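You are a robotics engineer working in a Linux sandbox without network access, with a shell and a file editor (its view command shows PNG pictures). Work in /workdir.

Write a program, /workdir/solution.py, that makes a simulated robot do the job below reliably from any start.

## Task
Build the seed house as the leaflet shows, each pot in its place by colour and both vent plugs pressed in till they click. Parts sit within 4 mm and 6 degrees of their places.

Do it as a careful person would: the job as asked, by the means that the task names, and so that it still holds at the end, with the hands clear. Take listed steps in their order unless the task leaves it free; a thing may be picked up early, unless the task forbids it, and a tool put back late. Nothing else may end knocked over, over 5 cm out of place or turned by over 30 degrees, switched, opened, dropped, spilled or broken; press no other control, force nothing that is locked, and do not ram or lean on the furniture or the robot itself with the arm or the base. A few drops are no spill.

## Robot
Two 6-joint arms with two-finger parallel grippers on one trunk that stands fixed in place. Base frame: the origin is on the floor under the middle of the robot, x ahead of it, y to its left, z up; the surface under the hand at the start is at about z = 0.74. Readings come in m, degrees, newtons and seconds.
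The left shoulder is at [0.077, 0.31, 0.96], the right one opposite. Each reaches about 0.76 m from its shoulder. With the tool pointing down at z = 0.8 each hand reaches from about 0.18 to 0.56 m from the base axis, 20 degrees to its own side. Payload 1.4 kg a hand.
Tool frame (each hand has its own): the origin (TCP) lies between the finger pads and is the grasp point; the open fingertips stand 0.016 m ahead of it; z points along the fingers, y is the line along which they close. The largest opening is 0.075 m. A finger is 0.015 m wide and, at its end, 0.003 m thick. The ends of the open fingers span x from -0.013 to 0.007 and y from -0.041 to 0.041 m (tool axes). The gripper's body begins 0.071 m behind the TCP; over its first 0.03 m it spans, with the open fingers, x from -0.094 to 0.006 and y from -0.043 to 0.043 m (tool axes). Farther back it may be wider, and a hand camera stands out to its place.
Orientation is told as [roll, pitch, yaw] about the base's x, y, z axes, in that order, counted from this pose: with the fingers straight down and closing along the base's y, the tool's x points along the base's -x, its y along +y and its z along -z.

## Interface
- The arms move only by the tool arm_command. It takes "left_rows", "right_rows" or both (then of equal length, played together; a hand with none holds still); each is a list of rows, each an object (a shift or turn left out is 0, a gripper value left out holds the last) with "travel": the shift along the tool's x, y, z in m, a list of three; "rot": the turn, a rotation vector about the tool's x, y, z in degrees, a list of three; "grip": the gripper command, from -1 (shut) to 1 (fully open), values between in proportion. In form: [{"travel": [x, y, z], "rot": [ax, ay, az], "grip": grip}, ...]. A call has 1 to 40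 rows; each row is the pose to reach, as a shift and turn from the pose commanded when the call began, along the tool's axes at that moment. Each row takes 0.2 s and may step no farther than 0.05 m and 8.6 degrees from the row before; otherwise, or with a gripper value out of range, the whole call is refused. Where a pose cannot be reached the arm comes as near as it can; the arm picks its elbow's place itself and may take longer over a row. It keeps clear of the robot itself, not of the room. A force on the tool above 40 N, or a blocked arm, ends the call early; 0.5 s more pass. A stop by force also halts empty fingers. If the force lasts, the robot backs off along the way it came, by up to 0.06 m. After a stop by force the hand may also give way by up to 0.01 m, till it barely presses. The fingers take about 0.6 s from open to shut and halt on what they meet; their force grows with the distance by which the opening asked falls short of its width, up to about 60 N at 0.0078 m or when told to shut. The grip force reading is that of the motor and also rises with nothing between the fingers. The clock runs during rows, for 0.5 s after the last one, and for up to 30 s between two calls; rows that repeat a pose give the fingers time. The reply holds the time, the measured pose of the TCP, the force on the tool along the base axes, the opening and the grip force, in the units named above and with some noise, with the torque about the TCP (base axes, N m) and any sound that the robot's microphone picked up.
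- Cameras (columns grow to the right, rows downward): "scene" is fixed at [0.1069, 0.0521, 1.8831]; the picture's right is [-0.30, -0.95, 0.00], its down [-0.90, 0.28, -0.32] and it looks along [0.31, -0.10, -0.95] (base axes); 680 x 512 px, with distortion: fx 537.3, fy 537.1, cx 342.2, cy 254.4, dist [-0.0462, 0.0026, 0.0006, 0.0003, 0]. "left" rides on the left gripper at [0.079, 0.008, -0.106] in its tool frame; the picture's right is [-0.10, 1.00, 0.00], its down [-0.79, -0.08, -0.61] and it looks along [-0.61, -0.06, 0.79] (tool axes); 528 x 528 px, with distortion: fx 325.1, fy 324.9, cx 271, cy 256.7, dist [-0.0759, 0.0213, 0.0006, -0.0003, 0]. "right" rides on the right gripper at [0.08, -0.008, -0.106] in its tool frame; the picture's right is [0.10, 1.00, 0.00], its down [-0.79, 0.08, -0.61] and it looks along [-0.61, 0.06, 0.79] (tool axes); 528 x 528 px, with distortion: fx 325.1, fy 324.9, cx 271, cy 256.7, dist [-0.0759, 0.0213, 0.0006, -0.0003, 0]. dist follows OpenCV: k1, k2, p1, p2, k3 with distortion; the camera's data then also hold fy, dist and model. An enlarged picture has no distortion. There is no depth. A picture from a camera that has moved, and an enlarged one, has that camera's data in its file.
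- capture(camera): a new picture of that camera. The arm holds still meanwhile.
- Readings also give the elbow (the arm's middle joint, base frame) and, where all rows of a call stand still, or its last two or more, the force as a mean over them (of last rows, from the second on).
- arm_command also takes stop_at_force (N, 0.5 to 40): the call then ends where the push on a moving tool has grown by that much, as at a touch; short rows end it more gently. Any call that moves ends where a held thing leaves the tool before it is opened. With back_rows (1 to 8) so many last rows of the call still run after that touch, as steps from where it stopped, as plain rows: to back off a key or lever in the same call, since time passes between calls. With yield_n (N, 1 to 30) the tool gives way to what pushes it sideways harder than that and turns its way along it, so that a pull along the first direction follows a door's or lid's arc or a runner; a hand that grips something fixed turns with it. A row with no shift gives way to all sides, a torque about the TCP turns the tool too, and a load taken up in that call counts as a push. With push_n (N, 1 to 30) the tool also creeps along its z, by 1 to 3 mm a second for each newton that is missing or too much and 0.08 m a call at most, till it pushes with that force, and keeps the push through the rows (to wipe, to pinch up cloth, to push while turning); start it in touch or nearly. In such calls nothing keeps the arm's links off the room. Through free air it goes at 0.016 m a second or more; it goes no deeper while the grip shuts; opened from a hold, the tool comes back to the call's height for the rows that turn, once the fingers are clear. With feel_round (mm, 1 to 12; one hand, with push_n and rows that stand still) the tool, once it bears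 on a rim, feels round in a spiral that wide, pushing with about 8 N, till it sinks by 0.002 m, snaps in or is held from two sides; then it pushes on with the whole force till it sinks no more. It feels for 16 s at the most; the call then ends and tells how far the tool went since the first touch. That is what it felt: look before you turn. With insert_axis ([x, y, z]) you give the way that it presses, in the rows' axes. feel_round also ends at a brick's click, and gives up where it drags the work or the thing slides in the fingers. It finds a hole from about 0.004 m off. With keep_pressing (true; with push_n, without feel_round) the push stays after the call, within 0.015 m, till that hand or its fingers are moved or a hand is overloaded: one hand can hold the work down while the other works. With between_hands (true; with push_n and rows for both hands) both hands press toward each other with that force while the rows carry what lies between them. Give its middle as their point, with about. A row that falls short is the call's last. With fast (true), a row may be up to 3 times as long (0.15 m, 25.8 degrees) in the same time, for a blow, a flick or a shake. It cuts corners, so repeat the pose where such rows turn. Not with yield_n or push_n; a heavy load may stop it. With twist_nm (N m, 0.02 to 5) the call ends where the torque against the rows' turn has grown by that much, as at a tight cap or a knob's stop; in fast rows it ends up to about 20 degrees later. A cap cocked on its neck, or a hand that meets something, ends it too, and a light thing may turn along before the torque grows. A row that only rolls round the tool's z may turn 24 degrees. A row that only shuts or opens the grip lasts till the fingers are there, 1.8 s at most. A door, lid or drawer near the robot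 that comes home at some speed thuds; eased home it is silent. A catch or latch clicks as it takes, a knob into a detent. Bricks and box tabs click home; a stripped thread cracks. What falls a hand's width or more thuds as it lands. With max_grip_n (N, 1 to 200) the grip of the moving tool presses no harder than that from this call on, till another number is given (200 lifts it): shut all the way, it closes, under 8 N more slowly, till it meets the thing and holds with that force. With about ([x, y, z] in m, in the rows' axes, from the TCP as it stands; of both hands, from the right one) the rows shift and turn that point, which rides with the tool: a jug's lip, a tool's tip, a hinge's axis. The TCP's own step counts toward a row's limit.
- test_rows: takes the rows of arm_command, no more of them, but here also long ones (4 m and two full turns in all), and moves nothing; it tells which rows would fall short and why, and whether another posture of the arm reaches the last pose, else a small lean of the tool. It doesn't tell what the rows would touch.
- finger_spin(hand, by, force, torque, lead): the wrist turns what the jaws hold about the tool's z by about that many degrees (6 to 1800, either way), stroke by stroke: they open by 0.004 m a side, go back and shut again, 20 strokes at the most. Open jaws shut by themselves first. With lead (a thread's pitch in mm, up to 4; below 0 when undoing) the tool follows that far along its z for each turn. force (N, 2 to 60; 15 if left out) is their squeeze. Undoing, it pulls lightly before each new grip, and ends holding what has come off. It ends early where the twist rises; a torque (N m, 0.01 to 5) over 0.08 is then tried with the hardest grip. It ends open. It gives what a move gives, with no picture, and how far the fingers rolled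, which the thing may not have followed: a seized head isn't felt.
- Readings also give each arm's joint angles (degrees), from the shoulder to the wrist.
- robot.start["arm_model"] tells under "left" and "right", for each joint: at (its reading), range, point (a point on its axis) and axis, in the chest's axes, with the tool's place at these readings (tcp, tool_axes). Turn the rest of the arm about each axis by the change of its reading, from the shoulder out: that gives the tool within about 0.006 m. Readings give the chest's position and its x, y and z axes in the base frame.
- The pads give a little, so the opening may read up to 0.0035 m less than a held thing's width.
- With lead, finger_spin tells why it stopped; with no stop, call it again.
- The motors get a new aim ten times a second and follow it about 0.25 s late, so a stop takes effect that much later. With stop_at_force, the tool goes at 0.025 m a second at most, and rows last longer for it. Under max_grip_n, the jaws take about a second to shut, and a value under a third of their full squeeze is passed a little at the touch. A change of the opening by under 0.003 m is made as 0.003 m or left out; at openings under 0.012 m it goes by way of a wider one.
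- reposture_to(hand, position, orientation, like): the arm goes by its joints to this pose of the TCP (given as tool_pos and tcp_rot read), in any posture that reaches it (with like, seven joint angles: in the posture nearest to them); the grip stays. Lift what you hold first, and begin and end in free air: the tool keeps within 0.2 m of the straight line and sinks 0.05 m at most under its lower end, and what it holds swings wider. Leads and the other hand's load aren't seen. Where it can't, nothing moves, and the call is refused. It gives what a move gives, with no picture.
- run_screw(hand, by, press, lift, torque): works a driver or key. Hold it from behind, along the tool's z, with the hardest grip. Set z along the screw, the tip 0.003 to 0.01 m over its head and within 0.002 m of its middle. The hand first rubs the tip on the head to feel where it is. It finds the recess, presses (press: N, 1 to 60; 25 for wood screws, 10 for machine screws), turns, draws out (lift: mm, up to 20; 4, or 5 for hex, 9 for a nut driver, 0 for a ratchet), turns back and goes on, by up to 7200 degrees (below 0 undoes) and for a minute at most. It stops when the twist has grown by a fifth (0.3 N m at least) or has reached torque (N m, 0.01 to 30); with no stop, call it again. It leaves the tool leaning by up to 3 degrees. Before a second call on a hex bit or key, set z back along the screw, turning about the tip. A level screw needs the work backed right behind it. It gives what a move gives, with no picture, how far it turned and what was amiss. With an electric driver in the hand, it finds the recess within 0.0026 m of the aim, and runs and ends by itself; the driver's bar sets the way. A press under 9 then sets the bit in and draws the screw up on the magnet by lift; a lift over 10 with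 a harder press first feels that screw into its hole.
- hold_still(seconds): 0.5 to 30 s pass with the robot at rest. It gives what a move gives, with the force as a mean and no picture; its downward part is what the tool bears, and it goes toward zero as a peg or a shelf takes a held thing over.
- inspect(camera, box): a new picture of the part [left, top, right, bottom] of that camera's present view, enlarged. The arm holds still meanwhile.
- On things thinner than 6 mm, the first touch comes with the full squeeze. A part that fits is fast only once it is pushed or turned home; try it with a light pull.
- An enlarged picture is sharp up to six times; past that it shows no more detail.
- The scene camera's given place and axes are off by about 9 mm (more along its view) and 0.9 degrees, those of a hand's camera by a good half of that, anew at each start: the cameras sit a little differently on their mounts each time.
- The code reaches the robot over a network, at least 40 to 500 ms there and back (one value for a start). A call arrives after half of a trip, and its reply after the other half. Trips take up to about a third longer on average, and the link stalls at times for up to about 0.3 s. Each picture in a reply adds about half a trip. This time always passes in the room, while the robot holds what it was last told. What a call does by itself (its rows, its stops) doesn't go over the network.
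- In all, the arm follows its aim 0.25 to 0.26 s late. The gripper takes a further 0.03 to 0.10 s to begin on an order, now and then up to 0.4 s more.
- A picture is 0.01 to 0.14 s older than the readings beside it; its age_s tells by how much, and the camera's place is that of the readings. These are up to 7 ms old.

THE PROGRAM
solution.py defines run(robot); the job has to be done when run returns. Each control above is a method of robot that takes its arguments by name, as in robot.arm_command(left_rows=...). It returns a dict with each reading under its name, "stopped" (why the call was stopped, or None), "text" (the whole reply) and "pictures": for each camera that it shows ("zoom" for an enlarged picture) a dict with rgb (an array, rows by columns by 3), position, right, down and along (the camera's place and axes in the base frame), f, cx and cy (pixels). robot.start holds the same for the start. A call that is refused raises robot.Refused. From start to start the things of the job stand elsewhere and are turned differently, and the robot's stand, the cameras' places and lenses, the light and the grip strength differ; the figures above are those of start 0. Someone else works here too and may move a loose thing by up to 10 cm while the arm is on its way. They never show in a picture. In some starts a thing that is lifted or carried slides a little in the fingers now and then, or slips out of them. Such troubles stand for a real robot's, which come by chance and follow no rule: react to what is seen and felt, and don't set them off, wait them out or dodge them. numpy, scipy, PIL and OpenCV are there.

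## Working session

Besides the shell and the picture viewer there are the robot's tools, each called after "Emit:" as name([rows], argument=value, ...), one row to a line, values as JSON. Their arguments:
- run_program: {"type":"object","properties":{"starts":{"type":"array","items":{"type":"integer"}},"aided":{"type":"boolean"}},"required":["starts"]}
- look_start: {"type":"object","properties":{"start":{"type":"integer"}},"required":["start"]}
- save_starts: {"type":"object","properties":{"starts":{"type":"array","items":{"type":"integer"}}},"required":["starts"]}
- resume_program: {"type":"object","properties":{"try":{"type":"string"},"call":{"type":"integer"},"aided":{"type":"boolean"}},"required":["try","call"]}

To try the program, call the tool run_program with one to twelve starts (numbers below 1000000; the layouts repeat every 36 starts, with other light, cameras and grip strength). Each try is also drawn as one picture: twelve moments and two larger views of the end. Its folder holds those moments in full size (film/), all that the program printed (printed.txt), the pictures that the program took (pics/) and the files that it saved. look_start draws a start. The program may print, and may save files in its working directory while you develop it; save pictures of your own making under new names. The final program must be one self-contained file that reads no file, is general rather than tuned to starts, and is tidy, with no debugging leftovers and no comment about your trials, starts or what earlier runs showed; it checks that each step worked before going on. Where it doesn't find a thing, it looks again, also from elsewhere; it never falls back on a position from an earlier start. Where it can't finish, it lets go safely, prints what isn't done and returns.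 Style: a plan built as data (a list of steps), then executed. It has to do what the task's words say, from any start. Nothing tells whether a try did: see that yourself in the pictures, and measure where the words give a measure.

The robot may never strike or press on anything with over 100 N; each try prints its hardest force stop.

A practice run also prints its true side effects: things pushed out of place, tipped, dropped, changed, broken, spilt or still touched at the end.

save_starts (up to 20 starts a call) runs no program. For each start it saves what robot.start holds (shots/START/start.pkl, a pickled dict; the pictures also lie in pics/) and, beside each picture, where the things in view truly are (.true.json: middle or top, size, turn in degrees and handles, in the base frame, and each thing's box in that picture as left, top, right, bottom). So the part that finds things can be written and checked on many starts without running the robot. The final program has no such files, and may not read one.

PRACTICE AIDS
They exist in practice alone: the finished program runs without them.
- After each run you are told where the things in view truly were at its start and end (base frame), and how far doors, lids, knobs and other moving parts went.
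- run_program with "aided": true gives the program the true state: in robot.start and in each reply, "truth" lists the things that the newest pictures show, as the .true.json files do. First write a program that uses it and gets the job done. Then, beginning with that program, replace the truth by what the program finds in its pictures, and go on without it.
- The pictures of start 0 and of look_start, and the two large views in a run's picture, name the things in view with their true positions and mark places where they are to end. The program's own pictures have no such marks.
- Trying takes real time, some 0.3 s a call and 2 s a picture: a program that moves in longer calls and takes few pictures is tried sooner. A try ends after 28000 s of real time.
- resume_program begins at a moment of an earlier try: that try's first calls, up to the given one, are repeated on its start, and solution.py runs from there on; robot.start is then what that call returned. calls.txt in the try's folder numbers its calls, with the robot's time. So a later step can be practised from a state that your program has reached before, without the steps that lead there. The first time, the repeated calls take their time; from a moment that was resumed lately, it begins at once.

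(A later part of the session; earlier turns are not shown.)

```bash
cd /workdir; cat dev/t20.py; echo -----; grep -n "def choose_grip" -A45 src_old/h_skills.py; echo ------; cat dev/x9.py; echo -----; cat dev/x8.py; echo ----; cat dev/x7.py | head -60; ls runs
```

```text
exec(open('/workdir/dev/lib.py').read())
A=pickle.load(open('dev/layouts.pkl','rb'))
def tpose(t): return standing(*t['centre'][:2],t['yaw'],t['centre'][2]-t['size'][2]/2)
def room(side,kind,poses,lift):
    G=kind.grips;T=poses[:,None]@G
    return np.minimum(joint_room(backward(side,T)),joint_room(backward(side,shift(z=lift)@T))).astype('f2')
def fold(kind,r):   # best over equivalent grips
    n=kind.turns;G=kind.grips
    key=[min(tuple(np.round(g[:3].ravel(),3)+0) for g in kind.alike(np.eye(4))@g0) for g0 in G];u={k:i for i,k in enumerate(dict.fromkeys(key))};ix=np.array([u[k] for k in key])
    return np.stack([r[:,ix==i].max(1) for i in range(len(u))],1)
X,Y,Wy=[a.ravel() for a in np.meshgrid(np.arange(.22,.50,.02),np.arange(-.2,.25,.02),np.arange(0,180,10))]
C=standing(X,Y,Wy);t0=time.time()
seats={'long':(LONG_PANE,[standing(0,y,0,.028) for y in(-.075,.075)],.118),'short':(SHORT_PANE,[standing(x,0,90,.028) for x in(-.105,.105)],.118),
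 'post':(POST,[standing(*s,0,.0057) for s in SOCKETS],.037),'roof':(ROOF,[standing(0,0,0,.126)],.025)}
P={n:{h:[fold(k,room(h,k,C@s,l)) for s in ss] for h in SIDE} for n,(k,ss,l) in seats.items()}
print(time.time()-t0,len(X),[len(k.grips) for k,_,_ in seats.values()])
for s,(T,es) in A.items():
    g=lambda n:[t for t in T if t['name']==n];xe={12:.13,21:.1}.get(s,np.nanmin(es))
    panes=g('long pane')+g('short pane');rc=np.mean([t['centre'] for t in panes],0)[:2];ry=panes[0]['yaw']
    obs=[apply(tpose(t),np.c_[np.linspace(-.5,.5,12)*t['size'][0],np.zeros((12,2))]) for t in panes]
    obs.append(apply(standing(*rc,ry),np.c_[np.linspace(-.06,.06,9),np.full(9,.075),np.zeros(9)]))
    obs=np.vstack(obs);loc=apply(inverse(C),obs);clear=np.maximum(abs(loc[...,0])-.125,abs(loc[...,1])-.095).min(1)
    c,sn=abs(np.cos(np.radians(Wy))),abs(np.sin(np.radians(Wy)));ok=(clear>.02)&(X-.125*c-.095*sn>xe-.01)
    res={}
    for mode in('R','RL','relay'):
        m=np.full(len(X),99.)
        for n,src,lift in(('long','long pane',.045),('short','short pane',.045),('post','corner post',.04)):
            k=seats[n][0];S=np.array([tpose(t) for t in g(src)]);take={h:fold(k,room(h,k,S,lift)) for h in SIDE}
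            D=np.array([[np.max([np.minimum(take[h][i],P[n][h][j]).max(1) for h in(['right'] if mode=='R' else SIDE)],0) for j in range(len(S))] for i in range(len(S))])
            best=np.full(len(X),-99.)
            if mode=='relay': E=np.array([[np.max([np.minimum(P[n][h][i],P[n][h][j]).max(1) for h in SIDE],0) for j in range(len(S))] for i in range(len(S))])
            for perm in itertools.permutations(range(len(S))):
                v=np.array([D[i,j] for i,j in enumerate(perm)])
                if mode=='relay':
                    for i,j in enumerate(perm):
                        for via in perm[i+1:]: v[i]=np.maximum(v[i],np.minimum(D[i,via],E[via,j]))
                best=np.maximum(best,v.min(0))
            m=np.minimum(m,best)
        m=np.minimum(m,P['roof']['left'][0].max(1));m[~ok]=-99;i=np.argmax(m);res[mode]=f'{mode} {m[i]:5.1f} ({X[i]:.2f},{Y[i]:5.2f},{Wy[i]:3d}) n{(m>6).sum():3d}'
    print(f'{s:2d} e{xe:.2f}',rc.round(2),*res.values(),sep=' | ')
-----
28:def choose_grip(world, arm, thing, seats, lift, entry):
29-    """The best grip and seat for one arm: (score, grip, seat), or None."""
30-    kind, grips = thing.kind, thing.kind.grips
31-    taking = grip_options(world, arm, thing, grips, lift)
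32-    tools = seats[None] @ grips[:, None]
33-    placing = backward(arm.side, np.stack([raised(tools, entry + 0.015), tools, backed(tools)], -3))
34-    room = np.minimum(comfort(arm, taking)[:, None], comfort(arm, placing))
35-    lean = tilt(grips @ DOWN)
36-    score = (room - (0.1 * lean + 60 * norm(grips[:, :2, 3]))[:, None]
37-             - 0.012 * np.abs(taking[:, None, 1, 5]) - 0.012 * np.abs(placing[:, :, 1, 5]))
38-    order = [index for index in np.argsort(-score, None) if room.flat[index] > 3]
39-    best, taking_room = None, {}
40-    for index in order[:250]:
41-        grip, seat = np.unravel_index(index, score.shape)
42-        if best and score[grip, seat] < best[0]:
43-            break
44-        if grip not in taking_room:
45-            path = np.linspace(*taking[grip, :2], 4)
46-            taking_room[grip] = world.clearance(arm, path, kind.opening, but=[thing], partner=False).min()
47-        if taking_room[grip] < 0.002:
48-            continue
49-        path = np.linspace(*placing[grip, seat, 1:], 4)
50-        gap = min(taking_room[grip], world.clearance(arm, path, kind.opening, but=[thing], partner=False).min())
51-        value = score[grip, seat] - 1000 * max(0.01 - gap, 0)
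52-        if gap > 0.002 and (best is None or value > best[0]):
53-            best = (value, grips[grip], seats[seat])
54-    return best
55-
56-
57-def see_load(world, arm, pictures):
58-    """Measures how the load lies in the fingers."""
59-    thing = arm.load
60-    fit = fit_pose(pictures, thing.kind.shape, arm.tool @ arm.in_hand, IN_FINGERS * np.outer(*[[1, 1, 1, 1, 1, not thing.kind.round]] * 2), world.blinds([thing]))
61-    dbg('load', arm, pictures, thing, fit, arm.tool @ arm.in_hand)
62-    if fit.agreement > 0.35:
63-        thing.pose, arm.in_hand = fit.pose, inverse(arm.tool) @ fit.pose
64-    return fit
65-
66-
67-def see(world, arm, thing, pictures, doubt=ON_TABLE):
68-    fit = world.measure(thing, pictures, doubt)
69-    dbg('see', arm, pictures, thing, fit, thing.pose)
70-    if fit.agreement > 0.35:
71-        thing.pose = fit.pose
72-    return fit
73-
------
def run(robot):
    robot=Counted(robot)
    try:
        W=load_state(robot,'/workdir/runs/023_start0/s1.pkl');L,R=W.arms['left'],W.arms['right'];B=W.all(BASE)[0];CALLS[0]=500
        W.all(SHORT_PANE)[0].pose=B.pose@standing(-.105,0,90,.028)
        for a in(L,R): a.note(robot.hold_still(seconds=.5));a.reset_aim()
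        park(R)
        roof=W.all(ROOF)[0]
        best=choose_grip(W,L,roof,ROOF.alike(B.pose@shift(z=.126)),.03,.01);print(best[0],tilt(best[1]@DOWN))
        take(W,L,roof,best[1],.04);save_state(W,'r')
        rng=np.random.default_rng(0);q=rng.uniform([-50,-20,40,-40,-70,-110],[30,60,150,80,70,110],(200000,6));T=forward('left',q)@L.in_hand
        ok=(norm(T[:,:3,3]-[.42,.15,1.08])<.05)&(T[:,1,2]>.85);q=q[ok];q=q[np.argmin(abs(q-L.joints).max(1))];print(ok.sum(),q)
        W.travel(L,q);pose=L.tool@L.in_hand
        pts=apply(pose,rectangle(.238,.178));Q=np.vstack([W.viewpoints(R,pts,.28,.42,-10,40) for _ in range(6)]);eyes=(forward('right',Q)@R.mount)[:,:3,3]
        sc=unit(eyes-pose[:3,3])@-pose[:3,2];Q=Q[np.argsort(-sc)];print(len(Q),sc.max())
        q=next(q for q in Q if W.clearance(R,q,.075)>.03);W.travel(R,q)
        ps=W.look(R,[p[None] for p in apply(pose,[(x,y,0) for x,y in SOCKETS+VENTS])]);f=W.measure(roof,ps[:1],spread(.005,.005,2,2));dbg('under',R,ps,roof,f,roof.pose)
    finally: dump()
-----
def watch(W,arm,points,normal,worker_path):
    worker=W.other(arm);Q=np.vstack([W.viewpoints(arm,points,.2,.42,20,75) for _ in range(4)])
    eyes=(forward(arm.side,Q)@arm.mount)[:,:3,3];d=points.mean(0)-eyes
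    sc=-norm(d)*10-abs(abs(unit(d)@normal)-.3)*8-np.abs(Q-arm.joints).max(1)/300
    mid,rad=arm_balls(worker.side,worker_path,worker.opening);mid=mid[:,rad>0].reshape(-1,3);rad=np.tile(rad[rad>0],len(worker_path))
    solids=worker.solids();why=[0,0,0]
    for i in np.argsort(-sc):
        if hidden(eyes[i],points,solids).any(): why[1]+=1;continue
        m,r=arm_balls(arm.side,Q[i],arm.opening)
        if (norm(m[r>0,None]-mid)-r[r>0,None]-rad).min()<.045: why[0]+=1;continue
        if W.clearance(arm,Q[i],arm.opening)<.025: why[2]+=1;continue
        print('watch',len(Q),why,eyes[i],Q[i],round(unit(d[i])@normal,2));return Q[i]
    print('no watch',len(Q),why)
def mouth_miss(arm,mouth):
    q=arm.joints+np.eye(6)[1]*shoulder_turn(arm,arm.joints,mouth[2,3]);off=inverse(mouth)@forward(arm.side,q)@arm.in_hand
    return np.r_[off[:2,3],heading(off)]
def dip(arm,height,bias,rows):
    angles=shoulder_turn(arm,arm.joints,height)*np.array(rows)
    arm.send(arm.read+np.outer(angles+FRICTION_LAG[1],np.eye(6)[1])+bias)
def pane_transfer(W,arm,thing,local,B):
    entry=.1027;other=W.other(arm)
    best=choose_grip(W,arm,thing,thing.kind.alike(B.pose@local),.045,entry)
    if best is None: print('no grip',thing,thing.pose[:3,3]);return False
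    score,grip,seat=best
    print('==',arm.side,thing,'score',round(score,1),'lean',tilt(grip@DOWN).round(),grip[:3,3],'call',CALLS[0])
    kind=thing.kind
    W.travel(arm,backward(arm.side,backed(thing.pose@grip)),kind.opening)
    see(W,arm,thing,W.look(arm));tool=thing.pose@grip
    arm.follow([arm.line(arm.tool,backed(tool,.03)),arm.line(backed(tool,.03),tool)],.05)
    arm.set_fingers(0);arm.load,arm.in_hand=thing,inverse(arm.tool)@thing.pose
    arm.in_hand[1,3]=0
    arm.follow([arm.line(arm.tool,raised(arm.tool,.045))],.06,rest=2)
    W.travel(arm,backward(arm.side,raised(seat,entry+.015)@inverse(arm.in_hand)));print('q',arm.read)
    L=kind.blocks[0].size[0]/2;corners=apply(seat,[(-L,0,entry),(L,0,entry)])
    W.travel(other,watch(W,other,corners,seat[:3,1],backward(arm.side,np.array([raised(seat,z)@inverse(arm.in_hand) for z in(0,.06,.12)]))))
    marks=[B]
    pair=[min(W.all(POST),key=lambda p:norm(p.pose[:2,3]-c[:2])) for c in corners]
    def observe(doubt):
        ps=W.look(other,[c[None] for c in corners])
        ok=W.register(ps,marks,spread(.001,.0005,.1,.3))
        g=thing.pose;f=W.measure(thing,ps,doubt);dbg('held',arm,ps,thing,f,g)
        thing.pose=f.pose;arm.in_hand=inverse(arm.tool)@f.pose
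        res=[]
        for p,x,z in zip(pair,(-L,L),ps[1:]):
            f=W.measure(p,[ps[0],z],spread(.0004,.0002,1.2,1),nominal[id(p)]);dbg('post',arm,[z],p,f,p.pose);p.pose=f.pose
            res.append((apply(thing.pose,[x,0,0])-apply(f.pose,[0,0,.125]))@seat[:3,:3]*1000)
        return np.array(res),mm(inverse(g)@thing.pose)[:3]
    doubt=spread(.004,.002,1.5,1.5);nominal={id(p):p.pose for p in pair};dips=0;dipped=False
    def mouth_():
        t=[apply(inverse(seat)@p.pose,[0,0,.125]) for p in pair];d=t[1]-t[0]
        return seat@standing(*(t[0]+t[1])[:2]/2,np.degrees(np.arctan2(d[1],d[0])),entry-.001)
    for attempt in range(24):
        c,new=observe(doubt);doubt=spread(.001,.001,.5,.5);mouth=mouth_();miss=mouth_miss(arm,mouth)*[1000,1000,1]
        inside=(abs(c[:,0])<8.8).all() and (abs(c[:,1])<1.5).all() and (c[:,2]<-3).all()
        print(attempt,c.ravel().round(1),'surprise',new,'miss',miss.round(1),('IN' if inside else 'OUT') if dipped else '')
        if inside and dips>=4: break
        if dipped or attempt==0 or c[:,2].min()<.5:
            arm.follow([np.linspace(arm.joints,hover(arm,mouth,.010),5)],.04);line_up(arm,mouth,np.array([.003,.001,.5]),.007);dipped=False
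        elif abs(miss[0])<2 and abs(miss[1])+abs(miss[2])*L*17.5<.9 and c[:,2].max()<13:
            q=arm.read.copy();dip(arm,mouth[2,3]-.006,np.array([0,0,-.2,0,0,0]),[1,1]);print('   dip',arm.read-q);dipped=True;dips+=1
        else: line_up(arm,mouth,np.array([.002,.0005,.3]),.006)
    else: raise Trouble('no')
    arm.follow([arm.line(arm.tool,raised(seat,-.001)@inverse(arm.in_hand))],.04)
    say('seated',mm(inverse(seat)@arm.tool@arm.in_hand),arm.reply[f'{arm.side}_force'],(arm.aim-arm.read).round(1))
    let_go(W,arm);thing.pose=seat;park(other)
def run(robot):
    robot=Counted(robot)
    try:
        W=load_state(robot,'/workdir/runs/013_start0/s.pkl');L,R=W.arms['left'],W.arms['right'];B=W.all(BASE)[0]
        for a in(L,R): a.errors[8]*=.84
        for p in W.all(POST): p.pose=min((B.pose@shift(*s,.0057) for s in SOCKETS),key=lambda T:norm(T[:3,3]-p.pose[:3,3]))
        lp,sp=W.all(LONG_PANE),W.all(SHORT_PANE)
        W.things.append(Thing(fixture('rack',(.11,.17,.03)),standing(.433,-.24,-5)))
        pane_transfer(W,R,lp[0],standing(0,-.075,0,.028),B)
        pane_transfer(W,R,lp[1],standing(0,.075,0,.028),B);park(R);save_state(W,'s1')
        pane_transfer(W,R,sp[0],standing(-.105,0,90,.028),B)
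        pane_transfer(W,R,sp[1],standing(.105,0,90,.028),B)
        park(R);save_state(W,'s')
    finally: dump()
----
def run(robot):
    robot=Counted(robot)
    W=load_state(robot,'/workdir/runs/013_start0/s.pkl');L,R=W.arms['left'],W.arms['right']
    T=shift(.38,-.15,1.0)@turn('y',-25)@DOWN
    q0=backward('right',T);W.travel(R,q0);print(q0)
    ja=lambda:np.delete(R.reply['right_joint angles'],2)*[1,1,1,1,-1,1]+[0,0,0,0,90,0]
    rng=np.random.default_rng(1);D=[]
    for i in range(70):
        q=q0+(rng.uniform(-1,1,6) if i>=10 else 0)
        R.send([q-3.5,q-3.5,q-2.5,q-1.6,q-.9,q-.4,q,q,q]);D.append((q,R.read.copy(),ja(),R.reply['time_s']))
        if i<14: print((q-R.read).round(2),(q-ja()).round(1))
    pickle.dump(D,open('d.pkl','wb'))
002_start1
004_start0
005_start12
005_start29
005_start4
006_start5
006_start7
007_start12
007_start29
007_start4
008_start12
008_start29
008_start4
009_start0
010_start0
011_start0
012_start0
013_start0
014_start0
015_start0
016_start0
017_start0
018_start0
019_start0
020_start0
021_start0
022_start0
023_start0
024_start0
025_start0
026_start0
027_start0
028_start0
029_start0
029_start7
030_start0
030_start1
030_start10
030_start11
030_start2
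030_start3
030_start4
030_start5
030_start6
030_start7
030_start8
030_start9
031_start12
031_start13
031_start14
031_start15
031_start16
031_start17
031_start18
031_start19
031_start20
031_start21
031_start22
031_start23
```

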